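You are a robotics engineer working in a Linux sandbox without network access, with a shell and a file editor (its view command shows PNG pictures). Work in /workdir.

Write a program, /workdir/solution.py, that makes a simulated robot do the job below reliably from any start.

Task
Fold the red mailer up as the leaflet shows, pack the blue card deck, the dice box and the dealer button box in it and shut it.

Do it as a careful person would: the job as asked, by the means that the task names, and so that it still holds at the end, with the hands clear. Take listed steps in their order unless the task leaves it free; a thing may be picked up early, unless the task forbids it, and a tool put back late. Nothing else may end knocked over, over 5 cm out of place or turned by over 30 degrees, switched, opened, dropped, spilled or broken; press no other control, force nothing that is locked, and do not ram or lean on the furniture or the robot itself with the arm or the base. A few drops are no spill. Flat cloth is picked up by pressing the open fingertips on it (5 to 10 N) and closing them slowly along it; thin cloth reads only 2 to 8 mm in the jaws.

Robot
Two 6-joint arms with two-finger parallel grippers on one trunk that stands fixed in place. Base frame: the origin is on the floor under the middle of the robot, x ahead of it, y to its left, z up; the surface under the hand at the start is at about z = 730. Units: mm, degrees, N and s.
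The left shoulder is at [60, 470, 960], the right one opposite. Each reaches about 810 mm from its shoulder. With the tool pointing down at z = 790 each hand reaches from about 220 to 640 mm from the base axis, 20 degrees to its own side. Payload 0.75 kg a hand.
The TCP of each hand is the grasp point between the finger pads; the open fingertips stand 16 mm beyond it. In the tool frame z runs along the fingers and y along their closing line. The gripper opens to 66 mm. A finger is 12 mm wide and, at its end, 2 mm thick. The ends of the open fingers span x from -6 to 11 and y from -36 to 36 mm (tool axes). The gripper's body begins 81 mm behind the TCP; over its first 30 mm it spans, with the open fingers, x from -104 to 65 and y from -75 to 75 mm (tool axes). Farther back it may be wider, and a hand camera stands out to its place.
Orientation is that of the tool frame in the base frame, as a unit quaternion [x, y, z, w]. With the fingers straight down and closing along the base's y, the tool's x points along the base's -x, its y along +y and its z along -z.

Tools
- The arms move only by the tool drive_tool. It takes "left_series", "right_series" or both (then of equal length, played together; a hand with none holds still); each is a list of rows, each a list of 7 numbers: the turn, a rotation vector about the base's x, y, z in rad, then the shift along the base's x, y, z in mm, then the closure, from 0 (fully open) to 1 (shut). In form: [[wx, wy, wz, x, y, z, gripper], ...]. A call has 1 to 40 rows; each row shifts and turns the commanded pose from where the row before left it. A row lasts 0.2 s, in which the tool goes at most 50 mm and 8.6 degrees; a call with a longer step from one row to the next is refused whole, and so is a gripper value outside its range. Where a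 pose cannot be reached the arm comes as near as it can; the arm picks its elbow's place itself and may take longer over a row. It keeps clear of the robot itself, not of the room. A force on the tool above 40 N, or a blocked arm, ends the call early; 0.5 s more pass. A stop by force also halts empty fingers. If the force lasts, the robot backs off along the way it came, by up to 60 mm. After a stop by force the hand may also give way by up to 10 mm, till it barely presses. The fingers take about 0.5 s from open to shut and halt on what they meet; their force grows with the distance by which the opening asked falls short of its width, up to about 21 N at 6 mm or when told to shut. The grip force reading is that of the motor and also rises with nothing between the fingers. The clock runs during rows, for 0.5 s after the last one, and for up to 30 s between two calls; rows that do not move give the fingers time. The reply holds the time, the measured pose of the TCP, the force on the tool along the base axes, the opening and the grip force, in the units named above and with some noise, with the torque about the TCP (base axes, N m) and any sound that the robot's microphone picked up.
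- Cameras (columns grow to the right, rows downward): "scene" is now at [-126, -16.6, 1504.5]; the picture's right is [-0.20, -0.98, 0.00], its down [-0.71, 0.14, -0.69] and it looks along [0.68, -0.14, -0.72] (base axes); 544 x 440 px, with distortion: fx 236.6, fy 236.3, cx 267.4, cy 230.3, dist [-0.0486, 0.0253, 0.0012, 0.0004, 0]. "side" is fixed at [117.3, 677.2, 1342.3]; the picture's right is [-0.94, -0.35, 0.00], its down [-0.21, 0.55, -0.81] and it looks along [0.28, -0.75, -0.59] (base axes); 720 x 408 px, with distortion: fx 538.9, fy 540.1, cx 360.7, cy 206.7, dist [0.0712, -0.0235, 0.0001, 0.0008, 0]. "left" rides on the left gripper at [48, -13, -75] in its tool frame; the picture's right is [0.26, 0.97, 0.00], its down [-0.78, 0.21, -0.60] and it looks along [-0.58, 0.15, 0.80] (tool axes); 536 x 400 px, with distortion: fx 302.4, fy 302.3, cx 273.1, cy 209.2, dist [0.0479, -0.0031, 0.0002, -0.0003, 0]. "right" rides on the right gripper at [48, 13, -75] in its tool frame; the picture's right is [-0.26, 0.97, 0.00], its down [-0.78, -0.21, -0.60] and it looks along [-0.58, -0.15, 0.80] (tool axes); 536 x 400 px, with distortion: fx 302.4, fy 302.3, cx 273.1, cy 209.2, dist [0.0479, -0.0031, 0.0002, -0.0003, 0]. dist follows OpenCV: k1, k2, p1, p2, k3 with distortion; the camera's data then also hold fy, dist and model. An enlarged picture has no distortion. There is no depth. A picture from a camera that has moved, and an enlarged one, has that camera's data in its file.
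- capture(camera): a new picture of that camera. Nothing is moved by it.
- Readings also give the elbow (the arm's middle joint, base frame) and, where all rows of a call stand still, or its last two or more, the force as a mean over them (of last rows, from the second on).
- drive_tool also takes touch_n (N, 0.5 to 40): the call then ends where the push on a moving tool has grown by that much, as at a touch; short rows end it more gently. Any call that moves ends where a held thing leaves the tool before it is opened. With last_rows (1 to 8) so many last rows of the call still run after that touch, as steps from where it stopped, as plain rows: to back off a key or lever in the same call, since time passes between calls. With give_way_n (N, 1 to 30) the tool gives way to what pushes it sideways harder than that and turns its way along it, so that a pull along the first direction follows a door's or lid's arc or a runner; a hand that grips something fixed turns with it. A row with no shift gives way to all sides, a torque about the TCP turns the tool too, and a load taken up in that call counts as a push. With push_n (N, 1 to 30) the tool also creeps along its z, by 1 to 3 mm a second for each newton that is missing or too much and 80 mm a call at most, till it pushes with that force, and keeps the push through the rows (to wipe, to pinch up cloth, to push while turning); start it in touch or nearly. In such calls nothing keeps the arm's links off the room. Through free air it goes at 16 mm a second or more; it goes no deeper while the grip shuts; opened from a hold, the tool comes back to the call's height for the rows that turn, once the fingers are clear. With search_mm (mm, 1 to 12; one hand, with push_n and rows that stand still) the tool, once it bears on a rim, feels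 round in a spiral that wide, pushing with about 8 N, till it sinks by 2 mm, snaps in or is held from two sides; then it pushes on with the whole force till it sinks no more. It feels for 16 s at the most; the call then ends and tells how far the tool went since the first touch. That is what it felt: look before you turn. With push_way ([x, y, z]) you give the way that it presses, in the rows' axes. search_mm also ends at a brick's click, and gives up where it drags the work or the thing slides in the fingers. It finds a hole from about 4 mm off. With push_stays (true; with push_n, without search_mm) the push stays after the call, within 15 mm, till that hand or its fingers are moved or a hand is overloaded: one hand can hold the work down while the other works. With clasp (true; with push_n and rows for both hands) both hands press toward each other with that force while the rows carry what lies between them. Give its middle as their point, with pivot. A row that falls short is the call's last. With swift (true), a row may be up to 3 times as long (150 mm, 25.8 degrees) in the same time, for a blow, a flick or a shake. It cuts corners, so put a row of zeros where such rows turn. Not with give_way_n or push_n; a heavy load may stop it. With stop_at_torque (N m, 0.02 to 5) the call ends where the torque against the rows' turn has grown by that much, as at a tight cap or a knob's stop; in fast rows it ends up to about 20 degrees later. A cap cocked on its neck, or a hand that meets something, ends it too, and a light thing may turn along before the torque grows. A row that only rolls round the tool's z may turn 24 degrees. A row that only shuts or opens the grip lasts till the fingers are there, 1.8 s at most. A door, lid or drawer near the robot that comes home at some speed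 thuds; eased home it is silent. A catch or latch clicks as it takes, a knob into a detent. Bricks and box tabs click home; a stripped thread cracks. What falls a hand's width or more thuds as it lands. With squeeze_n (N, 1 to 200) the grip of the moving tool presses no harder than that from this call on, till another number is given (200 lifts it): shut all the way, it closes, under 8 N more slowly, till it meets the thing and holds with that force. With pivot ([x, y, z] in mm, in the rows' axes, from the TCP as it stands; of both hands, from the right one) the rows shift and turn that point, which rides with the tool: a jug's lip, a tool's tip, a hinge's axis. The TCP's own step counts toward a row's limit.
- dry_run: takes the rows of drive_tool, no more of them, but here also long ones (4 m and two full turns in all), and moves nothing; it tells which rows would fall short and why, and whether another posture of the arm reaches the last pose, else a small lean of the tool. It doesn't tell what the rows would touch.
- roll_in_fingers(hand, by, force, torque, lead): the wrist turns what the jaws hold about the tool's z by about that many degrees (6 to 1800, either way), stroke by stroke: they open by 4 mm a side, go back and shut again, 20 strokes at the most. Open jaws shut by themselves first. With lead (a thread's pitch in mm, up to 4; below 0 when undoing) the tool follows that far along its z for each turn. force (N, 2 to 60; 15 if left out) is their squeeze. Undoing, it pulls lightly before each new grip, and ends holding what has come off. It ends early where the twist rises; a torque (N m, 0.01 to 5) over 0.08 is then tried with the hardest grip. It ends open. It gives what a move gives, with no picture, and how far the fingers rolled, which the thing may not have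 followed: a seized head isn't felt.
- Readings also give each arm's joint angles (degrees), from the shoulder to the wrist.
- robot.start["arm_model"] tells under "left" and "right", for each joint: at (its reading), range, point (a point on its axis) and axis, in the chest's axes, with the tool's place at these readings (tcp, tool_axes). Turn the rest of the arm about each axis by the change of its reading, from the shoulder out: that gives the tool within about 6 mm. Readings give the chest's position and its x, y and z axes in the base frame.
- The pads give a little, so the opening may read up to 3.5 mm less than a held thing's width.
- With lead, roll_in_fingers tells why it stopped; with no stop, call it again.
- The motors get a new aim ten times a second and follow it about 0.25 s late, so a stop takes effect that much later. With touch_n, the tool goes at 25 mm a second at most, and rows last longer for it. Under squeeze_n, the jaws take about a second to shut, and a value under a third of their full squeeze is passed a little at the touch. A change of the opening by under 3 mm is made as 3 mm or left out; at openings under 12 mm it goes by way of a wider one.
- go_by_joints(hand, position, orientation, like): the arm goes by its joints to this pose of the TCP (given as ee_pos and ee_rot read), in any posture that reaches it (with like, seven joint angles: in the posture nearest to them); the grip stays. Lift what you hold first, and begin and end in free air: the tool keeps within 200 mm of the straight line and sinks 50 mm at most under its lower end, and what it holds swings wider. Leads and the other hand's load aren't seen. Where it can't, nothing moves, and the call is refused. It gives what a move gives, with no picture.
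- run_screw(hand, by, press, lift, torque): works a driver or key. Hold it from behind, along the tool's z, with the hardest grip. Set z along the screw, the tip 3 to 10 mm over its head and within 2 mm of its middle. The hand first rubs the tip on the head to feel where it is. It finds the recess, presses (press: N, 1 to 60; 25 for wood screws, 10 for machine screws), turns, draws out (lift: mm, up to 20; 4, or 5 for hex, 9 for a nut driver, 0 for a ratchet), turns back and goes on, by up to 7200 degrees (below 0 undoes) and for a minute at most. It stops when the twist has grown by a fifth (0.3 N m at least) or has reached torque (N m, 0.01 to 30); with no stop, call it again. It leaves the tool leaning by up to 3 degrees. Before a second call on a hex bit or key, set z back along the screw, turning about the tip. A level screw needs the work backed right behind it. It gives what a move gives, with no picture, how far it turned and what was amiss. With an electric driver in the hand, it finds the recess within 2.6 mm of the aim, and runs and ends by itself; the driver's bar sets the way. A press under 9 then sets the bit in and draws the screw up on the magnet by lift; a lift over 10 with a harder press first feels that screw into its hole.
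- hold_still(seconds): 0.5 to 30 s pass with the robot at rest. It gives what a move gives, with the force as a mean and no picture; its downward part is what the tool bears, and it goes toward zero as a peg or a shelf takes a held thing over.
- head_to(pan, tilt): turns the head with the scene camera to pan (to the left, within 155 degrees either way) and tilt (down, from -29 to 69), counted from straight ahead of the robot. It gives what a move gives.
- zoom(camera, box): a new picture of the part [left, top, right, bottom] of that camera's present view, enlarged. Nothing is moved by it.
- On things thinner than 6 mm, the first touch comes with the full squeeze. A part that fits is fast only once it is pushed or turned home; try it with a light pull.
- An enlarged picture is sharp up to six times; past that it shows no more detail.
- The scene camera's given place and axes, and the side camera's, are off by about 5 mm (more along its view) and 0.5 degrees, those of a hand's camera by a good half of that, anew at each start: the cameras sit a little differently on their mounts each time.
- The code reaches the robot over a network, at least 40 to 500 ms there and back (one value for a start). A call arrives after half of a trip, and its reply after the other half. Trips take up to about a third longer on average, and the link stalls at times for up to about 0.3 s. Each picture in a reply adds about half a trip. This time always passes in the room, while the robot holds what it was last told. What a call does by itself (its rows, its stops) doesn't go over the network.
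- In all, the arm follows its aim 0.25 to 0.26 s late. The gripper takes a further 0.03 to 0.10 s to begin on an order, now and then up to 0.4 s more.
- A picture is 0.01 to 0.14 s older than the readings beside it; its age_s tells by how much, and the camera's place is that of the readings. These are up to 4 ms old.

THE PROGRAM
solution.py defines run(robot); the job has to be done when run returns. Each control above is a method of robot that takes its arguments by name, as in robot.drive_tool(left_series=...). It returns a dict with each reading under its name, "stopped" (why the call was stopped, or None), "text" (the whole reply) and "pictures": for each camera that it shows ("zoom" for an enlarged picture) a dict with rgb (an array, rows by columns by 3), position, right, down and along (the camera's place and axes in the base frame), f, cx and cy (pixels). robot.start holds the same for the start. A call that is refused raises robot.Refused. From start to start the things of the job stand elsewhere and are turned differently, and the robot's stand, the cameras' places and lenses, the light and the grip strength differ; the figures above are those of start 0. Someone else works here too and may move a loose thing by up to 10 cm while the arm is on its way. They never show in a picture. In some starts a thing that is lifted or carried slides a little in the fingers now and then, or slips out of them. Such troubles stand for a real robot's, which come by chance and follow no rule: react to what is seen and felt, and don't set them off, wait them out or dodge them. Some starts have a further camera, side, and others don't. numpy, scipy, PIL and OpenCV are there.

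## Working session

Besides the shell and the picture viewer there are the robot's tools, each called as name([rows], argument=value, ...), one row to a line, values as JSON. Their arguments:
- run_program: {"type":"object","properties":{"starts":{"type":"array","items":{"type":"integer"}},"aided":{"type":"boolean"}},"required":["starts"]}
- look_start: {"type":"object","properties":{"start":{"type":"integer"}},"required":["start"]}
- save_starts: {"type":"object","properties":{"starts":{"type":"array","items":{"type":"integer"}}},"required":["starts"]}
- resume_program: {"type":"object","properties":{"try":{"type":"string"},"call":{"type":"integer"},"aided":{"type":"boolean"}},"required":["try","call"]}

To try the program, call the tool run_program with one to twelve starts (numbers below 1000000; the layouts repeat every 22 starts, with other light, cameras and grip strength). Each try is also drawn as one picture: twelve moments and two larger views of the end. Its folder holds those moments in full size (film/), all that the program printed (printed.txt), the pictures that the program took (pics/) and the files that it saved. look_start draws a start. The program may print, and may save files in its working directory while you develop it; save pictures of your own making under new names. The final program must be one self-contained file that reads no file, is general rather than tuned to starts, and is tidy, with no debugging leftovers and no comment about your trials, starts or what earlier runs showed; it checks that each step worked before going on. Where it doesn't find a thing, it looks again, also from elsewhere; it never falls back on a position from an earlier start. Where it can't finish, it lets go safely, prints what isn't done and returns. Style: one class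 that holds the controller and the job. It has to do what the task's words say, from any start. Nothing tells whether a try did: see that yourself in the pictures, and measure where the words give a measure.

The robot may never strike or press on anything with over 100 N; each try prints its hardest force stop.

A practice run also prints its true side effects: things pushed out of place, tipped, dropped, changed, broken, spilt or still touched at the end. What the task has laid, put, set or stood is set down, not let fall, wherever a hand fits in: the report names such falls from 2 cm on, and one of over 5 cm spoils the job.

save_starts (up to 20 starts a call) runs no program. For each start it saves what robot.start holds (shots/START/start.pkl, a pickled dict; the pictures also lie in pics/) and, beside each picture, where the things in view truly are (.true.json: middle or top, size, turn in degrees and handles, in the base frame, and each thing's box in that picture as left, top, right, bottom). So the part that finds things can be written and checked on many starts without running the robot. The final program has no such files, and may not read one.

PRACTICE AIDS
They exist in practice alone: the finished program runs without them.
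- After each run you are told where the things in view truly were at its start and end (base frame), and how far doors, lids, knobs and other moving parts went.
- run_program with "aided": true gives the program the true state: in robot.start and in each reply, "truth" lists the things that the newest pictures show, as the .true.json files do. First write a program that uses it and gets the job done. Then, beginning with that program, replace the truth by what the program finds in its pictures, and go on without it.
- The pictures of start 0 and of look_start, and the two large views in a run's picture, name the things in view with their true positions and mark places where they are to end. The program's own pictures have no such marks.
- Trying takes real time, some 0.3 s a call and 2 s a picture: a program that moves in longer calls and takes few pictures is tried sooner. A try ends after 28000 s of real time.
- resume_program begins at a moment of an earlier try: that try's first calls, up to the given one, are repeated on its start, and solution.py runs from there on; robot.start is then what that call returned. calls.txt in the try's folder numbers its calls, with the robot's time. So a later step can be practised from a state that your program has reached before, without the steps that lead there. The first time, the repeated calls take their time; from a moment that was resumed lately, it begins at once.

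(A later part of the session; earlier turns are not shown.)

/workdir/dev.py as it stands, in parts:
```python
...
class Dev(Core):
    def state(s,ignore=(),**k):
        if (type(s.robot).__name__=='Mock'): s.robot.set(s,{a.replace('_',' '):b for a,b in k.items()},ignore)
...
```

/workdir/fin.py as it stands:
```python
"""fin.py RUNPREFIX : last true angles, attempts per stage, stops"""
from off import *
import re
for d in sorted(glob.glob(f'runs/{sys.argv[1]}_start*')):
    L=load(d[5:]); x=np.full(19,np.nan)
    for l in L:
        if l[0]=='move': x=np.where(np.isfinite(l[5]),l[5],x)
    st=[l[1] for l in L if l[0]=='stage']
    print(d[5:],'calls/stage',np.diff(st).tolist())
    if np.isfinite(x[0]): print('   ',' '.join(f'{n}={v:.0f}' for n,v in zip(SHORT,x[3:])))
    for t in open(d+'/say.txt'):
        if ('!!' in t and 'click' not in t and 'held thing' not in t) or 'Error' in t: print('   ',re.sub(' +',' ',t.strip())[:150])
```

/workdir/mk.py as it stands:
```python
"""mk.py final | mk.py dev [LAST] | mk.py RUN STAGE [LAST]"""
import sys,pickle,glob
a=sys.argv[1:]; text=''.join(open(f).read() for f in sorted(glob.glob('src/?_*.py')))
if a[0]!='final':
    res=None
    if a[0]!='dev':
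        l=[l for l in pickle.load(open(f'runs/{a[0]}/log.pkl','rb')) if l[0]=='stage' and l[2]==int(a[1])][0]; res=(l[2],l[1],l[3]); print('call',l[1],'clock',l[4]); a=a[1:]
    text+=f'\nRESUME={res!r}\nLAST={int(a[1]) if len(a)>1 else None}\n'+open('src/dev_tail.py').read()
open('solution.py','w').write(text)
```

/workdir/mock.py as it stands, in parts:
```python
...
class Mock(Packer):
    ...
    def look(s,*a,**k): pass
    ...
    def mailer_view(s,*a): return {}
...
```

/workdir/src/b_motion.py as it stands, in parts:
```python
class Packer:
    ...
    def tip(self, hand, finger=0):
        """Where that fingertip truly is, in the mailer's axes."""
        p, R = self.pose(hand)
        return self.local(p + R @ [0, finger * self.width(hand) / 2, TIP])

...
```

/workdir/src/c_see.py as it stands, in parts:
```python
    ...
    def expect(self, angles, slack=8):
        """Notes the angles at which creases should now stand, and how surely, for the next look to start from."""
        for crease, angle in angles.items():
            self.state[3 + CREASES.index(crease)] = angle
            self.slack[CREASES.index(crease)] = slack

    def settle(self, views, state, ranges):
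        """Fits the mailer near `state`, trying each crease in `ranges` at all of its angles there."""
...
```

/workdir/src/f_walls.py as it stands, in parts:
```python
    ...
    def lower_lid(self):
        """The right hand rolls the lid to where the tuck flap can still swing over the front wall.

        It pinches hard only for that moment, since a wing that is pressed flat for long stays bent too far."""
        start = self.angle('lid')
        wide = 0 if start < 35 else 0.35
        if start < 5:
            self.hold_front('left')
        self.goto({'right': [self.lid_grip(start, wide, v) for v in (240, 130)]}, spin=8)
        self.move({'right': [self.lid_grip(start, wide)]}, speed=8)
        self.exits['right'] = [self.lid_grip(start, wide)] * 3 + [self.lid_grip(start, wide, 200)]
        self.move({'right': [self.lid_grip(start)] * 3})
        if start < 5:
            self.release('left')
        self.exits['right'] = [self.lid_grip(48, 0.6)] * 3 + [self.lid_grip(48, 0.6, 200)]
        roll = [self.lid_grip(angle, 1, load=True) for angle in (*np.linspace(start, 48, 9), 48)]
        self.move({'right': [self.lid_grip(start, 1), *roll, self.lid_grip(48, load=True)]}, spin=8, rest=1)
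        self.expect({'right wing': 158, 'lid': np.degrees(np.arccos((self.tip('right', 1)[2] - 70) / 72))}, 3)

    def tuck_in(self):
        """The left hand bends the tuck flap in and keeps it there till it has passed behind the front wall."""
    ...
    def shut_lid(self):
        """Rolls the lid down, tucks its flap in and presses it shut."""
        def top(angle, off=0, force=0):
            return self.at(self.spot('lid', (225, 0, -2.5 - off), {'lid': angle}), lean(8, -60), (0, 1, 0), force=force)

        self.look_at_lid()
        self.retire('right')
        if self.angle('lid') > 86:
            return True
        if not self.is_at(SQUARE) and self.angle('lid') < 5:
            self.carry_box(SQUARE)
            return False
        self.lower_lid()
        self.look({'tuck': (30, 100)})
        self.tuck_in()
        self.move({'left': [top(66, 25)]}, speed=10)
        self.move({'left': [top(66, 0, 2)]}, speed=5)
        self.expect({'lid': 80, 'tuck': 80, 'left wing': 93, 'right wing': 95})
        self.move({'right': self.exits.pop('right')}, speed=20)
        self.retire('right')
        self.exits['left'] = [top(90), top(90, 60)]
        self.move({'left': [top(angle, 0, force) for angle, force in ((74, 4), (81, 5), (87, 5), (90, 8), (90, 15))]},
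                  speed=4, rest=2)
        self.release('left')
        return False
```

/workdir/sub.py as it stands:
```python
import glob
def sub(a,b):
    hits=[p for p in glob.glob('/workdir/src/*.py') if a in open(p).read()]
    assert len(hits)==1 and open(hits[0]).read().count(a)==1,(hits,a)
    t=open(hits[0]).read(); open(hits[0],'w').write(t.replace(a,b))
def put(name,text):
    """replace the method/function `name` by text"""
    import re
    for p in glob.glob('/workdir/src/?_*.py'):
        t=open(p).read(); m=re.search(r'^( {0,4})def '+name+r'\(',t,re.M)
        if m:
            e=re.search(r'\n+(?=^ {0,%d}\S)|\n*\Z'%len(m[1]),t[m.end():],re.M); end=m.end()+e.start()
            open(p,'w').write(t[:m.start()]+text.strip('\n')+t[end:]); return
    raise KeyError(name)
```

View /tmp/a.png

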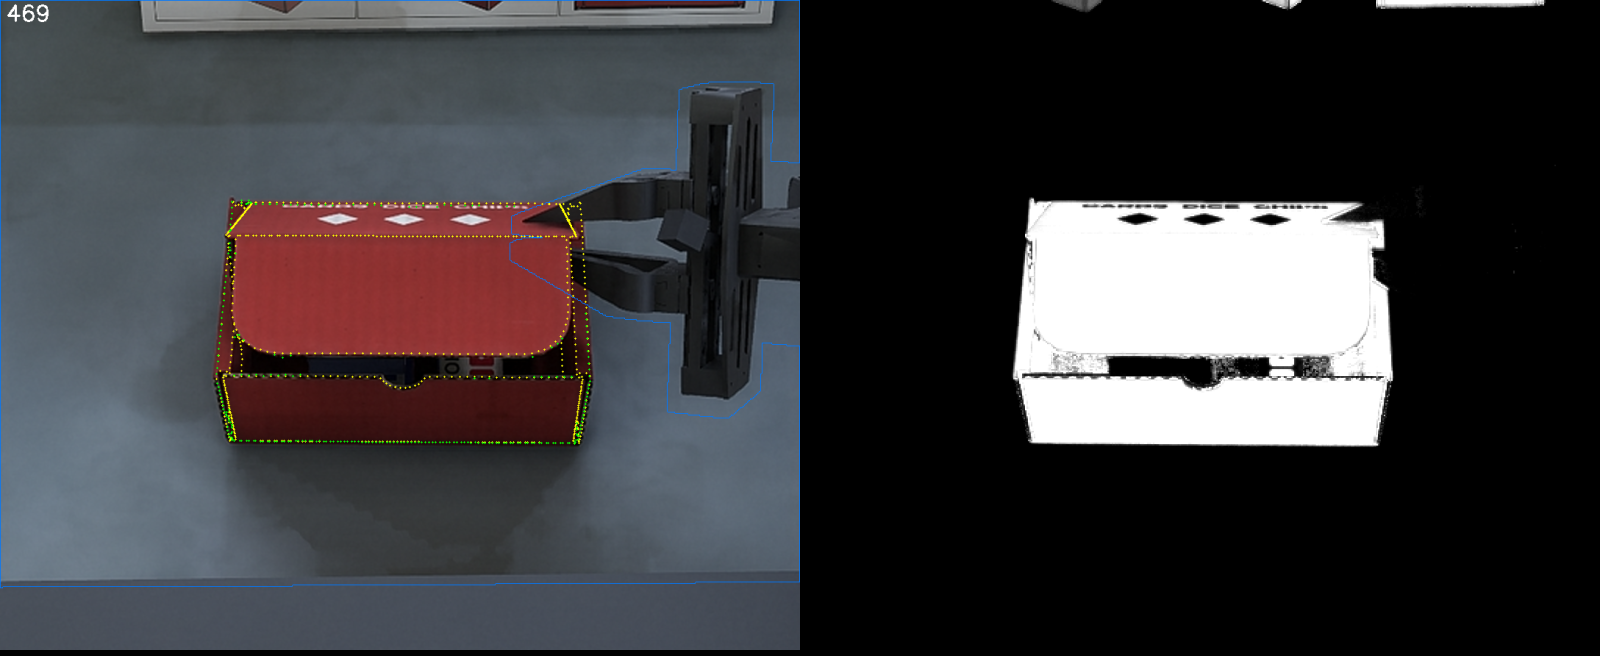

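```bash
cd /workdir && python - <<'E'
from sub import *
sub("""        self.expect({'right wing': 158, 'lid': np.degrees(np.arccos((self.tip('right', 1)[2] - 70) / 72))}, 3)
""","""        self.expect({'right wing': 158, 'lid': 47}, 3)
        self.state[:3] = self.settle([self.mailer_view()], self.state, {})[0][:3]
""")
sub("""        self.look({'tuck': (30, 100)})
        self.tuck_in()""","""        self.tuck_in()""")
E
python mk.py dev; cp -r src old/src_063
```

```text
(no output)
```

run_program(starts=[1,4,5,16,17,18,19,6], aided=true)

```text
start 1: the program ran to its end; ended at 1032 s after 457 calls; force stops 0; side effects: none; picture: runs/063_start1/film.png
truly, at the start (base frame, mm): red mailer middle [331.0, -42.0, 731.0], turned -110.0 degrees; blue card deck middle [550.0, 213.0, 739.0], turned 22.0 degrees; red mailer inside top [335.0, -43.0, 733.0], turned -110.0 degrees; dice box middle [581.0, -295.0, 739.0], turned 27.0 degrees; dealer button box middle [440.0, -313.0, 738.0], turned -1.0 degrees; red mailer right back ear middle [375.0, -188.0, 731.0], turned to 0.0 degrees (shut 90.0, open 0.0); red mailer left front ear middle [288.0, 104.0, 731.0], turned to -0.0 degrees (shut 90.0, open 0.0); red mailer right lid wing middle [466.0, -211.0, 731.0], turned to 0.0 degrees (shut 90.0, open 0.0); red mailer right wall top middle [273.0, -201.0, 731.0], turned to 0.0 degrees (shut 90.0, open 0.0); red mailer front wall middle [245.0, -10.0, 731.0], turned to 0.0 degrees (shut 90.0, open 0.0); red mailer right inner wall middle [260.0, -236.0, 731.0], turned to 0.0 degrees (shut 90.0, open 0.0); red mailer left outer wall middle [377.0, 82.0, 731.0], turned to -0.0 degrees (shut 90.0, open 0.0); red mailer right outer wall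 middle [286.0, -166.0, 731.0], turned to -0.0 degrees (shut 90.0, open 0.0); red mailer left wall top middle [390.0, 117.0, 731.0], turned to 0.0 degrees (shut 90.0, open 0.0); red mailer left inner wall middle [403.0, 152.0, 731.0], turned to 0.0 degrees (shut 90.0, open 0.0); red mailer back wall middle [419.0, -74.0, 731.0], turned to -0.0 degrees (shut 90.0, open 0.0)
truly, at the end (base frame, mm): red mailer middle [374.0, 2.0, 731.0], turned -93.0 degrees; blue card deck middle [376.0, 28.0, 742.0], turned 87.0 degrees; red mailer inside top [378.0, 2.0, 733.0], turned -93.0 degrees; dice box middle [377.0, -34.0, 742.0], turned -3.0 degrees; dealer button box middle [375.0, 29.0, 759.0], turned -3.0 degrees; red mailer left wall top middle [379.0, 97.0, 799.0], turned to 93.8 degrees (shut 90.0, open 0.0); red mailer right wall top middle [369.0, -93.0, 799.0], turned to 92.0 degrees (shut 90.0, open 0.0); red mailer left front ear middle [346.0, 98.0, 765.0], turned to 89.5 degrees (shut 90.0, open 0.0); red mailer left outer wall middle [380.0, 100.0, 766.0], turned to 89.6 degrees (shut 90.0, open 0.0); red mailer right outer wall middle [369.0, -97.0, 766.0], turned to 89.6 degrees (shut 90.0, open 0.0); red mailer left inner wall middle [379.0, 93.0, 766.0], turned to 85.5 degrees (shut 90.0, open 0.0); red mailer right front ear middle [336.0, -91.0, 765.0], turned to 89.5 degrees (shut 90.0, open 0.0); red mailer left lid wing middle [380.0, 87.0, 772.0], turned to 93.4 degrees (shut 90.0, open 0.0); red mailer right inner wall middle [370.0, -90.0, 766.0], turned to 87.4 degrees (shut 90.0, open 0.0); red mailer left back ear middle [411.0, 95.0, 764.0], turned to 89.5 degrees (shut 90.0, open 0.0); red mailer right lid wing middle [371.0, -81.0, 772.0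], turned to 98.6 degrees (shut 90.0, open 0.0)
truly, parts that move: red mailer right back ear turns from 90 (shut) to 0 (open) degrees: 0 at the start, -21.3 to 158 on the way, 89.5 at the end; red mailer left front ear turns from 90 (shut) to 0 (open) degrees: -0 at the start, -69.6 to 165.4 on the way, 89.5 at the end; red mailer right lid wing turns from 90 (shut) to 0 (open) degrees: 0 at the start, 0 to 172 on the way, 98.6 at the end; red mailer right wall top turns from 90 (shut) to 0 (open) degrees: 0 at the start, -0.5 to 97.7 on the way, 92 at the end; red mailer front wall turns from 90 (shut) to 0 (open) degrees: 0 at the start, 0 to 158.8 on the way, 89.2 at the end; red mailer right inner wall turns from 90 (shut) to 0 (open) degrees: 0 at the start, -0.1 to 111 on the way, 87.4 at the end; red mailer left outer wall turns from 90 (shut) to 0 (open) degrees: -0 at the start, -0.1 to 90.4 on the way, 89.6 at the end; red mailer right outer wall turns from 90 (shut) to 0 (open) degrees: -0 at the start, -0.1 to 90.3 on the way, 89.6 at the end

start 4: the program ran to its end; ended at 1423 s after 519 calls; force stops 1, the hardest at 40 N; side effects: none; picture: runs/063_start4/film.png
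truly, at the start (base frame, mm): red mailer middle [273.0, -51.0, 731.0], turned -110.0 degrees; blue card deck middle [570.0, 262.0, 739.0], turned -48.0 degrees; red mailer inside top [277.0, -52.0, 733.0], turned -110.0 degrees; dice box middle [559.0, -289.0, 739.0], turned 116.0 degrees; dealer button box middle [305.0, -308.0, 738.0], turned 23.0 degrees; red mailer left wall top middle [331.0, 109.0, 731.0], turned to 0.0 degrees (shut 90.0, open 0.0); red mailer left outer wall middle [319.0, 74.0, 731.0], turned to -0.0 degrees (shut 90.0, open 0.0); red mailer left inner wall middle [344.0, 143.0, 731.0], turned to 0.0 degrees (shut 90.0, open 0.0); red mailer left back ear middle [401.0, 32.0, 731.0], turned to 0.0 degrees (shut 90.0, open 0.0); red mailer left front ear middle [229.0, 95.0, 731.0], turned to -0.0 degrees (shut 90.0, open 0.0); red mailer right lid wing middle [408.0, -220.0, 731.0], turned to 0.0 degrees (shut 90.0, open 0.0); red mailer right back ear middle [318.0, -196.0, 731.0], turned to 0.0 degrees (shut 90.0, open 0.0); red mailer back wall middle [361.0, -83.0, 731.0], turned to -0.0 degrees (shut 90.0, open 0.0); red mailer left lid wing middle [485.0, -8.0, 731.0], turned to 0.0 degrees (shut 90.0, open 0.0); red mailer front wall middle [186.0, -19.0, 731.0], turned to 0.0 degrees (shut 90.0, open 0.0); red mailer lid middle [447.0, -114.0, 731.0], turned to -0.0 degrees (shut 90.0, open 0.0)
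truly, at the end (base frame, mm): red mailer middle [371.0, 0.0, 731.0], turned -95.0 degrees; blue card deck middle [373.0, 27.0, 742.0], turned -95.0 degrees; red mailer inside top [375.0, 0.0, 733.0], turned -95.0 degrees; dice box middle [368.0, -40.0, 742.0], turned 176.0 degrees; dealer button box middle [374.0, 28.0, 759.0], turned -4.0 degrees; red mailer right wall top middle [362.0, -94.0, 799.0], turned to 91.8 degrees (shut 90.0, open 0.0); red mailer left wall top middle [379.0, 95.0, 799.0], turned to 91.7 degrees (shut 90.0, open 0.0); red mailer left front ear middle [346.0, 98.0, 765.0], turned to 89.5 degrees (shut 90.0, open 0.0); red mailer right outer wall middle [362.0, -98.0, 766.0], turned to 89.6 degrees (shut 90.0, open 0.0); red mailer right front ear middle [329.0, -91.0, 765.0], turned to 89.5 degrees (shut 90.0, open 0.0); red mailer left outer wall middle [379.0, 99.0, 766.0], turned to 89.6 degrees (shut 90.0, open 0.0); red mailer right inner wall middle [363.0, -91.0, 766.0], turned to 87.6 degrees (shut 90.0, open 0.0); red mailer right back ear middle [394.0, -97.0, 764.0], turned to 89.5 degrees (shut 90.0, open 0.0); red mailer right lid wing middle [364.0, -82.0, 772.0], turned to 99.1 degrees (shut 90.0, open 0.0); red mailer left inner wall middle [379.0, 91.0, 766.0], turned to 87.7 degrees (shut 90.0, open 0.0); red mailer left lid wing middle [379.0, 86.0, 772.0], turned to 92.6 degrees (shut 90.0, open 0.0)
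truly, parts that move: red mailer left wall top turns from 90 (shut) to 0 (open) degrees: 0 at the start, -0.4 to 99.7 on the way, 91.7 at the end; red mailer left outer wall turns from 90 (shut) to 0 (open) degrees: -0 at the start, -12.9 to 90.4 on the way, 89.6 at the end; red mailer left inner wall turns from 90 (shut) to 0 (open) degrees: 0 at the start, 0 to 112.3 on the way, 87.7 at the end; red mailer left back ear turns from 90 (shut) to 0 (open) degrees: 0 at the start, -23.3 to 160.8 on the way, 89.5 at the end; red mailer left front ear turns from 90 (shut) to 0 (open) degrees: -0 at the start, -63.6 to 166.4 on the way, 89.5 at the end; red mailer right lid wing turns from 90 (shut) to 0 (open) degrees: 0 at the start, -1.5 to 172 on the way, 99.1 at the end; red mailer right back ear turns from 90 (shut) to 0 (open) degrees: 0 at the start, -23.3 to 161.3 on the way, 89.5 at the end; red mailer back wall turns from 90 (shut) to 0 (open) degrees: -0 at the start, -0.1 to 145.9 on the way, 91.1 at the end

start 5: the program ran to its end; ended at 1104 s after 469 calls; force stops 0; side effects: none; picture: runs/063_start5/film.png
truly, at the start (base frame, mm): red mailer middle [291.0, -51.0, 731.0], turned -91.0 degrees; blue card deck middle [526.0, 190.0, 739.0], turned 115.0 degrees; red mailer inside top [295.0, -51.0, 733.0], turned -91.0 degrees; dice box middle [440.0, -354.0, 739.0], turned 151.0 degrees; dealer button box middle [477.0, -251.0, 738.0], turned 68.0 degrees; red mailer left back ear middle [385.0, 69.0, 731.0], turned to 0.0 degrees (shut 90.0, open 0.0); red mailer left outer wall middle [293.0, 82.0, 731.0], turned to -0.0 degrees (shut 90.0, open 0.0); red mailer left wall top middle [294.0, 119.0, 731.0], turned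 to 0.0 degrees (shut 90.0, open 0.0); red mailer left inner wall middle [294.0, 156.0, 731.0], turned to 0.0 degrees (shut 90.0, open 0.0); red mailer back wall middle [384.0, -52.0, 731.0], turned to -0.0 degrees (shut 90.0, open 0.0); red mailer left lid wing middle [477.0, 59.0, 731.0], turned to 0.0 degrees (shut 90.0, open 0.0); red mailer left front ear middle [201.0, 72.0, 731.0], turned to -0.0 degrees (shut 90.0, open 0.0); red mailer lid middle [476.0, -53.0, 731.0], turned to -0.0 degrees (shut 90.0, open 0.0); red mailer front wall middle [198.0, -50.0, 731.0], turned to 0.0 degrees (shut 90.0, open 0.0); red mailer right back ear middle [381.0, -173.0, 731.0], turned to 0.0 degrees (shut 90.0, open 0.0); red mailer tuck flap middle [563.0, -55.0, 731.0], turned to -0.0 degrees (shut 90.0, open 0.0)
truly, at the end (base frame, mm): red mailer middle [374.0, 5.0, 731.0], turned -94.0 degrees; blue card deck middle [376.0, 31.0, 742.0], turned 85.0 degrees; red mailer inside top [378.0, 5.0, 733.0], turned -94.0 degrees; dice box middle [372.0, -36.0, 742.0], turned 177.0 degrees; dealer button box middle [377.0, 35.0, 759.0], turned 85.0 degrees; red mailer left wall top middle [381.0, 100.0, 799.0], turned to 91.2 degrees (shut 90.0, open 0.0); red mailer right wall top middle [368.0, -90.0, 799.0], turned to 92.4 degrees (shut 90.0, open 0.0); red mailer left front ear middle [348.0, 102.0, 765.0], turned to 89.5 degrees (shut 90.0, open 0.0); red mailer left outer wall middle [382.0, 103.0, 766.0], turned to 89.6 degrees (shut 90.0, open 0.0); red mailer left inner wall middle [381.0, 96.0, 766.0], turned to 88.2 degrees (shut 90.0, open 0.0); red mailer right outer wall middle [367.0, -93.0, 766.0], turned to 89.6 degrees (shut 90.0, open 0.0); red mailer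 right front ear middle [335.0, -87.0, 765.0], turned to 89.5 degrees (shut 90.0, open 0.0); red mailer left lid wing middle [382.0, 91.0, 772.0], turned to 91.9 degrees (shut 90.0, open 0.0); red mailer right inner wall middle [368.0, -86.0, 766.0], turned to 87.0 degrees (shut 90.0, open 0.0); red mailer left back ear middle [413.0, 98.0, 764.0], turned to 89.5 degrees (shut 90.0, open 0.0); red mailer right back ear middle [400.0, -92.0, 764.0], turned to 89.5 degrees (shut 90.0, open 0.0)
truly, parts that move: red mailer left back ear turns from 90 (shut) to 0 (open) degrees: 0 at the start, -19.1 to 151.5 on the way, 89.5 at the end; red mailer left outer wall turns from 90 (shut) to 0 (open) degrees: -0 at the start, -0 to 90.4 on the way, 89.6 at the end; red mailer left wall top turns from 90 (shut) to 0 (open) degrees: 0 at the start, -1.4 to 99.8 on the way, 91.2 at the end; red mailer left inner wall turns from 90 (shut) to 0 (open) degrees: 0 at the start, -0.1 to 109.2 on the way, 88.2 at the end; red mailer back wall turns from 90 (shut) to 0 (open) degrees: -0 at the start, -0.1 to 144.3 on the way, 91.1 at the end; red mailer left lid wing turns from 90 (shut) to 0 (open) degrees: 0 at the start, 0 to 172 on the way, 91.9 at the end; red mailer left front ear turns from 90 (shut) to 0 (open) degrees: -0 at the start, -68.1 to 166.5 on the way, 89.5 at the end; red mailer lid turns from 90 (shut) to 0 (open) degrees: -0 at the start, -31 to 91.2 on the way, 91.2 at the end

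start 16: the program ran to its end; ended at 1034 s after 448 calls; force stops 0; side effects: none; picture: runs/063_start16/film.png
truly, at the start (base frame, mm): red mailer middle [282.0, -85.0, 731.0], turned -84.0 degrees; blue card deck middle [555.0, 157.0, 739.0], turned 20.0 degrees; red mailer inside top [286.0, -85.0, 733.0], turned -84.0 degrees; dice box middle [526.0, -262.0, 739.0], turned 161.0 degrees; dealer button box middle [515.0, -362.0, 738.0], turned -150.0 degrees; red mailer left back ear middle [362.0, 44.0, 731.0], turned to 0.0 degrees (shut 90.0, open 0.0); red mailer left outer wall middle [269.0, 46.0, 731.0], turned to -0.0 degrees (shut 90.0, open 0.0); red mailer left wall top middle [266.0, 84.0, 731.0], turned to 0.0 degrees (shut 90.0, open 0.0); red mailer left lid wing middle [455.0, 44.0, 731.0], turned to 0.0 degrees (shut 90.0, open 0.0); red mailer left inner wall middle [262.0, 120.0, 731.0], turned to 0.0 degrees (shut 90.0, open 0.0); red mailer right inner wall middle [302.0, -291.0, 731.0], turned to 0.0 degrees (shut 90.0, open 0.0); red mailer right back ear middle [385.0, -197.0, 731.0], turned to 0.0 degrees (shut 90.0, open 0.0); red mailer right wall top middle [299.0, -255.0, 731.0], turned to 0.0 degrees (shut 90.0, open 0.0); red mailer back wall middle [375.0, -76.0, 731.0], turned to -0.0 degrees (shut 90.0, open 0.0); red mailer right outer wall middle [295.0, -217.0, 731.0], turned to -0.0 degrees (shut 90.0, open 0.0); red mailer right lid wing middle [477.0, -179.0, 731.0], turned to 0.0 degrees (shut 90.0, open 0.0)
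truly, at the end (base frame, mm): red mailer middle [390.0, -1.0, 731.0], turned -98.0 degrees; blue card deck middle [393.0, 24.0, 742.0], turned 82.0 degrees; red mailer inside top [394.0, -1.0, 733.0], turned -98.0 degrees; dice box middle [389.0, -40.0, 742.0], turned 171.0 degrees; dealer button box middle [396.0, 29.0, 759.0], turned 172.0 degrees; red mailer right wall top middle [376.0, -95.0, 799.0], turned to 92.5 degrees (shut 90.0, open 0.0); red mailer right outer wall middle [375.0, -98.0, 766.0], turned to 89.6 degrees (shut 90.0, open 0.0); red mailer right front ear middle [343.0, -90.0, 765.0], turned to 89.5 degrees (shut 90.0, open 0.0); red mailer right inner wall middle [376.0, -91.0, 766.0], turned to 86.9 degrees (shut 90.0, open 0.0); red mailer right back ear middle [407.0, -100.0, 764.0], turned to 89.5 degrees (shut 90.0, open 0.0); red mailer left wall top middle [404.0, 93.0, 800.0], turned to 90.1 degrees (shut 90.0, open 0.0); red mailer left front ear middle [371.0, 98.0, 765.0], turned to 89.5 degrees (shut 90.0, open 0.0); red mailer right lid wing middle [379.0, -83.0, 772.0], turned to 99.3 degrees (shut 90.0, open 0.0); red mailer left outer wall middle [404.0, 97.0, 766.0], turned to 89.6 degrees (shut 90.0, open 0.0); red mailer left inner wall middle [403.0, 90.0, 766.0], turned to 89.3 degrees (shut 90.0, open 0.0); red mailer left lid wing middle [404.0, 84.0, 772.0], turned to 92.0 degrees (shut 90.0, open 0.0)
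truly, parts that move: red mailer left back ear turns from 90 (shut) to 0 (open) degrees: 0 at the start, -18.5 to 149.1 on the way, 89.5 at the end; red mailer left outer wall turns from 90 (shut) to 0 (open) degrees: -0 at the start, -0 to 90.4 on the way, 89.6 at the end; red mailer left wall top turns from 90 (shut) to 0 (open) degrees: 0 at the start, -1.2 to 99.7 on the way, 90.1 at the end; red mailer left lid wing turns from 90 (shut) to 0 (open) degrees: 0 at the start, 0 to 172 on the way, 92 at the end; red mailer left inner wall turns from 90 (shut) to 0 (open) degrees: 0 at the start, 0 to 110.4 on the way, 89.3 at the end; red mailer right inner wall turns from 90 (shut) to 0 (open) degrees: 0 at the start, -0.1 to 109.8 on the way, 86.9 at the end; red mailer right back ear turns from 90 (shut) to 0 (open) degrees: 0 at the start, -18.5 to 158.8 on the way, 89.5 at the end; red mailer right wall top turns from 90 (shut) to 0 (open) degrees: 0 at the start, -0.5 to 99.1 on the way, 92.5 at the end

start 17: the program ran to its end; ended at 1119 s after 464 calls; force stops 0; side effects: none; picture: runs/063_start17/film.png
truly, at the start (base frame, mm): red mailer middle [306.0, -18.0, 731.0], turned -98.0 degrees; blue card deck middle [546.0, 266.0, 739.0], turned 8.0 degrees; red mailer inside top [310.0, -18.0, 733.0], turned -98.0 degrees; dice box middle [546.0, -264.0, 739.0], turned 163.0 degrees; dealer button box middle [442.0, -244.0, 738.0], turned 76.0 degrees; red mailer left back ear middle [414.0, 90.0, 731.0], turned to 0.0 degrees (shut 90.0, open 0.0); red mailer left wall top middle [329.0, 150.0, 731.0], turned to 0.0 degrees (shut 90.0, open 0.0); red mailer left outer wall middle [324.0, 113.0, 731.0], turned to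 -0.0 degrees (shut 90.0, open 0.0); red mailer left inner wall middle [334.0, 187.0, 731.0], turned to 0.0 degrees (shut 90.0, open 0.0); red mailer left lid wing middle [505.0, 68.0, 731.0], turned to 0.0 degrees (shut 90.0, open 0.0); red mailer left front ear middle [232.0, 115.0, 731.0], turned to -0.0 degrees (shut 90.0, open 0.0); red mailer back wall middle [399.0, -31.0, 731.0], turned to -0.0 degrees (shut 90.0, open 0.0); red mailer lid middle [489.0, -43.0, 731.0], turned to -0.0 degrees (shut 90.0, open 0.0); red mailer front wall middle [215.0, -5.0, 731.0], turned to 0.0 degrees (shut 90.0, open 0.0); red mailer right inner wall middle [279.0, -223.0, 731.0], turned to 0.0 degrees (shut 90.0, open 0.0); red mailer right wall top middle [284.0, -186.0, 731.0], turned to 0.0 degrees (shut 90.0, open 0.0)
truly, at the end (base frame, mm): red mailer middle [370.0, 4.0, 731.0], turned -93.0 degrees; blue card deck middle [370.0, 31.0, 742.0], turned 86.0 degrees; red mailer inside top [374.0, 4.0, 733.0], turned -93.0 degrees; dice box middle [372.0, -35.0, 742.0], turned 177.0 degrees; dealer button box middle [371.0, 34.0, 759.0], turned 87.0 degrees; red mailer left wall top middle [376.0, 99.0, 799.0], turned to 93.8 degrees (shut 90.0, open 0.0); red mailer right wall top middle [364.0, -91.0, 799.0], turned to 92.4 degrees (shut 90.0, open 0.0); red mailer left front ear middle [343.0, 101.0, 765.0], turned to 89.5 degrees (shut 90.0, open 0.0); red mailer left outer wall middle [376.0, 103.0, 766.0], turned to 89.6 degrees (shut 90.0, open 0.0); red mailer right outer wall middle [364.0, -94.0, 766.0], turned to 89.6 degrees (shut 90.0, open 0.0); red mailer left inner wall middle [376.0, 96.0, 766.0], turned to 85.6 degrees (shut 90.0, open 0.0); red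 mailer right front ear middle [331.0, -89.0, 765.0], turned to 89.5 degrees (shut 90.0, open 0.0); red mailer left lid wing middle [376.0, 90.0, 772.0], turned to 92.7 degrees (shut 90.0, open 0.0); red mailer right inner wall middle [365.0, -87.0, 766.0], turned to 87.0 degrees (shut 90.0, open 0.0); red mailer left back ear middle [408.0, 97.0, 764.0], turned to 89.5 degrees (shut 90.0, open 0.0); red mailer right back ear middle [396.0, -93.0, 764.0], turned to 89.5 degrees (shut 90.0, open 0.0)
truly, parts that move: red mailer left back ear turns from 90 (shut) to 0 (open) degrees: 0 at the start, -21 to 157.4 on the way, 89.5 at the end; red mailer left wall top turns from 90 (shut) to 0 (open) degrees: 0 at the start, -1.1 to 99.8 on the way, 93.8 at the end; red mailer left outer wall turns from 90 (shut) to 0 (open) degrees: -0 at the start, -0.1 to 90.4 on the way, 89.6 at the end; red mailer left inner wall turns from 90 (shut) to 0 (open) degrees: 0 at the start, 0 to 107.8 on the way, 85.6 at the end; red mailer left lid wing turns from 90 (shut) to 0 (open) degrees: 0 at the start, 0 to 172 on the way, 92.7 at the end; red mailer left front ear turns from 90 (shut) to 0 (open) degrees: -0 at the start, -61.6 to 166.6 on the way, 89.5 at the end; red mailer back wall turns from 90 (shut) to 0 (open) degrees: -0 at the start, -0.1 to 145.2 on the way, 91.1 at the end; red mailer lid turns from 90 (shut) to 0 (open) degrees: -0 at the start, -32.3 to 91.2 on the way, 91.2 at the end

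start 18: the program ran to its end; ended at 1271 s after 509 calls; force stops 2, the hardest at 40 N; side effects: none; picture: runs/063_start18/film.png
truly, at the start (base frame, mm): red mailer middle [291.0, -24.0, 731.0], turned -99.0 degrees; blue card deck middle [513.0, 262.0, 739.0], turned 125.0 degrees; red mailer inside top [294.0, -25.0, 733.0], turned -99.0 degrees; dice box middle [578.0, -252.0, 739.0], turned -34.0 degrees; dealer button box middle [402.0, -305.0, 738.0], turned -48.0 degrees; red mailer right lid wing middle [455.0, -165.0, 731.0], turned to 0.0 degrees (shut 90.0, open 0.0); red mailer right back ear middle [361.0, -159.0, 731.0], turned to 0.0 degrees (shut 90.0, open 0.0); red mailer left outer wall middle [312.0, 107.0, 731.0], turned to -0.0 degrees (shut 90.0, open 0.0); red mailer left back ear middle [401.0, 81.0, 731.0], turned to 0.0 degrees (shut 90.0, open 0.0); red mailer right wall top middle [263.0, -192.0, 731.0], turned to 0.0 degrees (shut 90.0, open 0.0); red mailer left wall top middle [318.0, 144.0, 731.0], turned to 0.0 degrees (shut 90.0, open 0.0); red mailer right inner wall middle [257.0, -228.0, 731.0], turned to 0.0 degrees (shut 90.0, open 0.0); red mailer right outer wall middle [269.0, -155.0, 731.0], turned to -0.0 degrees (shut 90.0, open 0.0); red mailer back wall middle [382.0, -39.0, 731.0], turned to -0.0 degrees (shut 90.0, open 0.0); red mailer left inner wall middle [324.0, 180.0, 731.0], turned to 0.0 degrees (shut 90.0, open 0.0); red mailer left front ear middle [220.0, 110.0, 731.0], turned to -0.0 degrees (shut 90.0, open 0.0)
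truly, at the end (base frame, mm): red mailer middle [379.0, -3.0, 731.0], turned -94.0 degrees; blue card deck middle [380.0, 23.0, 742.0], turned 86.0 degrees; red mailer inside top [383.0, -3.0, 733.0], turned -94.0 degrees; dice box middle [379.0, -43.0, 742.0], turned -5.0 degrees; red mailer right wall top middle [372.0, -98.0, 799.0], turned to 92.3 degrees (shut 90.0, open 0.0); red mailer left wall top middle [386.0, 92.0, 799.0], turned to 93.5 degrees (shut 90.0, open 0.0); red mailer right outer wall middle [372.0, -101.0, 766.0], turned to 89.6 degrees (shut 90.0, open 0.0); red mailer right front ear middle [339.0, -95.0, 765.0], turned to 89.5 degrees (shut 90.0, open 0.0); red mailer left front ear middle [353.0, 95.0, 765.0], turned to 89.5 degrees (shut 90.0, open 0.0); red mailer right inner wall middle [372.0, -94.0, 766.0], turned to 87.1 degrees (shut 90.0, open 0.0); red mailer left outer wall middle [387.0, 96.0, 766.0], turned to 89.6 degrees (shut 90.0, open 0.0); red mailer right back ear middle [404.0, -100.0, 764.0], turned to 89.5 degrees (shut 90.0, open 0.0); red mailer right lid wing middle [374.0, -85.0, 772.0], turned to 98.9 degrees (shut 90.0, open 0.0); red mailer left inner wall middle [386.0, 89.0, 766.0], turned to 85.9 degrees (shut 90.0, open 0.0); red mailer left lid wing middle [387.0, 82.0, 772.0], turned to 94.2 degrees (shut 90.0, open 0.0); red mailer left back ear middle [418.0, 90.0, 764.0], turned to 89.5 degrees (shut 90.0, open 0.0)
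truly, parts that move: red mailer right lid wing turns from 90 (shut) to 0 (open) degrees: 0 at the start, -1 to 172 on the way, 98.9 at the end; red mailer right back ear turns from 90 (shut) to 0 (open) degrees: 0 at the start, -22.3 to 159.2 on the way, 89.5 at the end; red mailer left outer wall turns from 90 (shut) to 0 (open) degrees: -0 at the start, -13.2 to 90.4 on the way, 89.6 at the end; red mailer left back ear turns from 90 (shut) to 0 (open) degrees: 0 at the start, -22.3 to 160.8 on the way, 89.5 at the end; red mailer right wall top turns from 90 (shut) to 0 (open) degrees: 0 at the start, -0.6 to 99.5 on the way, 92.3 at the end; red mailer left wall top turns from 90 (shut) to 0 (open) degrees: 0 at the start, -0.4 to 99.8 on the way, 93.5 at the end; red mailer right inner wall turns from 90 (shut) to 0 (open) degrees: 0 at the start, -0.3 to 111.3 on the way, 87.1 at the end; red mailer right outer wall turns from 90 (shut) to 0 (open) degrees: -0 at the start, -0.1 to 90.4 on the way, 89.6 at the end

start 19: the program ran to its end; ended at 1047 s after 451 calls; force stops 0; side effects: none; picture: runs/063_start19/film.png
truly, at the start (base frame, mm): red mailer middle [306.0, -38.0, 731.0], turned -110.0 degrees; blue card deck middle [499.0, 248.0, 739.0], turned 144.0 degrees; red mailer inside top [310.0, -40.0, 733.0], turned -110.0 degrees; dice box middle [516.0, -279.0, 739.0], turned 40.0 degrees; dealer button box middle [425.0, -334.0, 738.0], turned 93.0 degrees; red mailer left front ear middle [261.0, 107.0, 731.0], turned to -0.0 degrees (shut 90.0, open 0.0); red mailer right back ear middle [351.0, -184.0, 731.0], turned to 0.0 degrees (shut 90.0, open 0.0); red mailer left outer wall middle [351.0, 86.0,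 731.0], turned to -0.0 degrees (shut 90.0, open 0.0); red mailer front wall middle [219.0, -7.0, 731.0], turned to 0.0 degrees (shut 90.0, open 0.0); red mailer left wall top middle [364.0, 121.0, 731.0], turned to 0.0 degrees (shut 90.0, open 0.0); red mailer right lid wing middle [441.0, -207.0, 731.0], turned to 0.0 degrees (shut 90.0, open 0.0); red mailer right wall top middle [248.0, -198.0, 731.0], turned to 0.0 degrees (shut 90.0, open 0.0); red mailer right outer wall middle [261.0, -163.0, 731.0], turned to -0.0 degrees (shut 90.0, open 0.0); red mailer right inner wall middle [236.0, -233.0, 731.0], turned to 0.0 degrees (shut 90.0, open 0.0); red mailer left inner wall middle [376.0, 156.0, 731.0], turned to 0.0 degrees (shut 90.0, open 0.0); red mailer left back ear middle [433.0, 45.0, 731.0], turned to 0.0 degrees (shut 90.0, open 0.0)
truly, at the end (base frame, mm): red mailer middle [361.0, -4.0, 731.0], turned -92.0 degrees; blue card deck middle [362.0, 26.0, 742.0], turned 89.0 degrees; red mailer inside top [365.0, -4.0, 733.0], turned -92.0 degrees; dice box middle [362.0, -43.0, 742.0], turned -3.0 degrees; dealer button box middle [362.0, 25.0, 759.0], turned 89.0 degrees; red mailer right wall top middle [358.0, -99.0, 799.0], turned to 92.6 degrees (shut 90.0, open 0.0); red mailer left wall top middle [363.0, 91.0, 799.0], turned to 93.2 degrees (shut 90.0, open 0.0); red mailer right outer wall middle [358.0, -103.0, 766.0], turned to 89.6 degrees (shut 90.0, open 0.0); red mailer right front ear middle [325.0, -98.0, 765.0], turned to 89.5 degrees (shut 90.0, open 0.0); red mailer right inner wall middle [358.0, -95.0, 766.0], turned to 86.8 degrees (shut 90.0, open 0.0); red mailer left front ear middle [330.0, 92.0, 765.0], turned to 89.5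 degrees (shut 90.0, open 0.0); red mailer right back ear middle [390.0, -100.0, 764.0], turned to 89.5 degrees (shut 90.0, open 0.0); red mailer right lid wing middle [360.0, -87.0, 772.0], turned to 98.4 degrees (shut 90.0, open 0.0); red mailer left outer wall middle [364.0, 94.0, 766.0], turned to 89.6 degrees (shut 90.0, open 0.0); red mailer left inner wall middle [363.0, 87.0, 766.0], turned to 86.2 degrees (shut 90.0, open 0.0); red mailer left lid wing middle [364.0, 82.0, 772.0], turned to 92.1 degrees (shut 90.0, open 0.0)
truly, parts that move: red mailer left front ear turns from 90 (shut) to 0 (open) degrees: -0 at the start, -69.8 to 165.4 on the way, 89.5 at the end; red mailer right back ear turns from 90 (shut) to 0 (open) degrees: 0 at the start, -22.7 to 156.1 on the way, 89.5 at the end; red mailer left outer wall turns from 90 (shut) to 0 (open) degrees: -0 at the start, -0 to 90.4 on the way, 89.6 at the end; red mailer front wall turns from 90 (shut) to 0 (open) degrees: 0 at the start, 0 to 158.8 on the way, 89.2 at the end; red mailer left wall top turns from 90 (shut) to 0 (open) degrees: 0 at the start, -0.8 to 99.9 on the way, 93.2 at the end; red mailer right lid wing turns from 90 (shut) to 0 (open) degrees: 0 at the start, -1.5 to 172 on the way, 98.4 at the end; red mailer right wall top turns from 90 (shut) to 0 (open) degrees: 0 at the start, -0.9 to 98 on the way, 92.6 at the end; red mailer right outer wall turns from 90 (shut) to 0 (open) degrees: -0 at the start, -0.1 to 90.3 on the way, 89.6 at the end

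start 6: the program ran to its end; ended at 1148 s after 427 calls; force stops 0; side effects: none; picture: runs/063_start6/film.png
truly, at the start (base frame, mm): red mailer middle [277.0, -158.0, 731.0], turned -60.0 degrees; blue card deck middle [453.0, 101.0, 739.0], turned 60.0 degrees; red mailer inside top [280.0, -156.0, 733.0], turned -60.0 degrees; dice box middle [528.0, -331.0, 739.0], turned 83.0 degrees; dealer button box middle [400.0, -409.0, 738.0], turned 23.0 degrees; red mailer left back ear middle [295.0, -7.0, 731.0], turned to 0.0 degrees (shut 90.0, open 0.0); red mailer left outer wall middle [211.0, -44.0, 731.0], turned to -0.0 degrees (shut 90.0, open 0.0); red mailer left wall top middle [192.0, -11.0, 731.0], turned to 0.0 degrees (shut 90.0, open 0.0); red mailer left lid wing middle [380.0, 32.0, 731.0], turned to 0.0 degrees (shut 90.0, open 0.0); red mailer back wall middle [358.0, -111.0, 731.0], turned to -0.0 degrees (shut 90.0, open 0.0); red mailer left inner wall middle [173.0, 20.0, 731.0], turned to 0.0 degrees (shut 90.0, open 0.0); red mailer right inner wall middle [381.0, -337.0, 731.0], turned to 0.0 degrees (shut 90.0, open 0.0); red mailer lid middle [437.0, -66.0, 731.0], turned to -0.0 degrees (shut 90.0, open 0.0); red mailer right wall top middle [362.0, -305.0, 731.0], turned to 0.0 degrees (shut 90.0, open 0.0); red mailer left front ear middle [137.0, -99.0, 731.0], turned to -0.0 degrees (shut 90.0, open 0.0); red mailer right outer wall middle [344.0, -273.0, 731.0], turned to -0.0 degrees (shut 90.0, open 0.0)
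truly, at the end (base frame, mm): red mailer middle [378.0, 0.0, 731.0], turned -97.0 degrees; blue card deck middle [386.0, 28.0, 742.0], turned 84.0 degrees; red mailer inside top [382.0, 0.0, 733.0], turned -97.0 degrees; dice box middle [381.0, -40.0, 742.0], turned -6.0 degrees; dealer button box middle [383.0, 27.0, 759.0], turned -6.0 degrees; red mailer left wall top middle [390.0, 95.0, 799.0], turned to 91.1 degrees (shut 90.0, open 0.0); red mailer right wall top middle [366.0, -94.0, 799.0], turned to 92.6 degrees (shut 90.0, open 0.0); red mailer left front ear middle [357.0, 99.0, 765.0], turned to 89.5 degrees (shut 90.0, open 0.0); red mailer left outer wall middle [390.0, 98.0, 766.0], turned to 89.6 degrees (shut 90.0, open 0.0); red mailer right outer wall middle [366.0, -98.0, 766.0], turned to 89.6 degrees (shut 90.0, open 0.0); red mailer right front ear middle [334.0, -90.0, 765.0], turned to 89.5 degrees (shut 90.0, open 0.0); red mailer left inner wall middle [389.0, 91.0, 766.0], turned to 88.3 degrees (shut 90.0, open 0.0); red mailer right inner wall middle [367.0, -91.0, 766.0], turned to 86.7 degrees (shut 90.0, open 0.0); red mailer left lid wing middle [390.0, 85.0, 772.0], turned to 92.9 degrees (shut 90.0, open 0.0); red mailer right back ear middle [398.0, -98.0, 764.0], turned to 89.5 degrees (shut 90.0, open 0.0); red mailer right lid wing middle [369.0, -82.0, 772.0], turned to 98.8 degrees (shut 90.0, open 0.0)
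truly, parts that move: red mailer left back ear turns from 90 (shut) to 0 (open) degrees: 0 at the start, -17.1 to 158.9 on the way, 89.5 at the end; red mailer left outer wall turns from 90 (shut) to 0 (open) degrees: -0 at the start, -0.1 to 90.4 on the way, 89.6 at the end; red mailer left wall top turns from 90 (shut) to 0 (open) degrees: 0 at the start, -1.3 to 99.7 on the way, 91.1 at the end; red mailer left lid wing turns from 90 (shut) to 0 (open) degrees: 0 at the start, 0 to 172 on the way, 92.9 at the end; red mailer back wall turns from 90 (shut) to 0 (open) degrees: -0 at the start, -0 to 143.3 on the way, 91.1 at the end; red mailer left inner wall turns from 90 (shut) to 0 (open) degrees: 0 at the start, -0.2 to 110.7 on the way, 88.3 at the end; red mailer right inner wall turns from 90 (shut) to 0 (open) degrees: 0 at the start, -0.4 to 110.5 on the way, 86.7 at the end; red mailer lid turns from 90 (shut) to 0 (open) degrees: -0 at the start, -31.9 to 91.2 on the way, 91.2 at the end
```

```bash
cd /workdir; python fin.py 063; cat runs/063_start*/printed.txt | head
```

```text
063_start1 calls/stage [38, 16, 16, 17, 25, 32, 34, 10, 35, 49, 41, 25, 26, 27, 36, 30]
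    F=89 B=91 LID=91 TK=88 LFE=90 LBE=90 LW=93 LO=90 LT=94 LI=86 RFE=90 RBE=90 RW=99 RO=90 RT=92 RI=87
063_start16 calls/stage [38, 19, 16, 1, 17, 31, 32, 10, 34, 51, 52, 27, 27, 29, 32, 32]
    F=89 B=91 LID=91 TK=88 LFE=90 LBE=90 LW=92 LO=90 LT=90 LI=89 RFE=90 RBE=90 RW=99 RO=90 RT=92 RI=87
063_start17 calls/stage [38, 19, 14, 14, 18, 33, 34, 10, 35, 49, 43, 38, 28, 27, 33, 31]
    F=89 B=91 LID=91 TK=88 LFE=90 LBE=90 LW=93 LO=90 LT=94 LI=86 RFE=90 RBE=90 RW=99 RO=90 RT=92 RI=87
063_start18 calls/stage [38, 17, 17, 14, 17, 48, 34, 11, 73, 52, 37, 35, 27, 27, 32, 30]
    F=89 B=91 LID=91 TK=88 LFE=90 LBE=90 LW=94 LO=90 LT=94 LI=86 RFE=90 RBE=90 RW=99 RO=90 RT=92 RI=87
    !! 113 lift_edge 1030 ['stopped in row 13 (left hand): the force on the tool passed its limit at 40 N (the readings are from after the stop); the comm
    !! 204 push_ear 1183 ['stopped in row 27 (left hand): the force on the tool passed its limit at 40 N (the readings are from after the stop); the comma
063_start19 calls/stage [38, 20, 14, 14, 25, 31, 40, 10, 35, 51, 38, 23, 26, 24, 32, 30]
    F=89 B=91 LID=91 TK=88 LFE=90 LBE=90 LW=92 LO=90 LT=93 LI=86 RFE=90 RBE=90 RW=98 RO=90 RT=93 RI=87
063_start4 calls/stage [38, 25, 14, 15, 27, 33, 33, 11, 76, 47, 40, 24, 26, 27, 51, 32]
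    F=89 B=91 LID=91 TK=88 LFE=90 LBE=90 LW=93 LO=90 LT=92 LI=88 RFE=90 RBE=90 RW=99 RO=90 RT=92 RI=88
    !! 206 push_ear 1183 ['stopped in row 27 (left hand): the force on the tool passed its limit at 40 N (the readings are from after the stop); the comma
063_start5 calls/stage [38, 18, 15, 16, 25, 32, 42, 11, 35, 51, 39, 25, 28, 29, 34, 31]
    F=89 B=91 LID=91 TK=88 LFE=90 LBE=90 LW=92 LO=90 LT=91 LI=88 RFE=90 RBE=90 RW=100 RO=90 RT=92 RI=87
063_start6 calls/stage [38, 17, 1, 14, 10, 31, 39, 10, 33, 51, 38, 27, 27, 27, 33, 31]
    F=89 B=91 LID=91 TK=88 LFE=90 LBE=90 LW=93 LO=90 LT=91 LI=88 RFE=90 RBE=90 RW=99 RO=90 RT=93 RI=87
```

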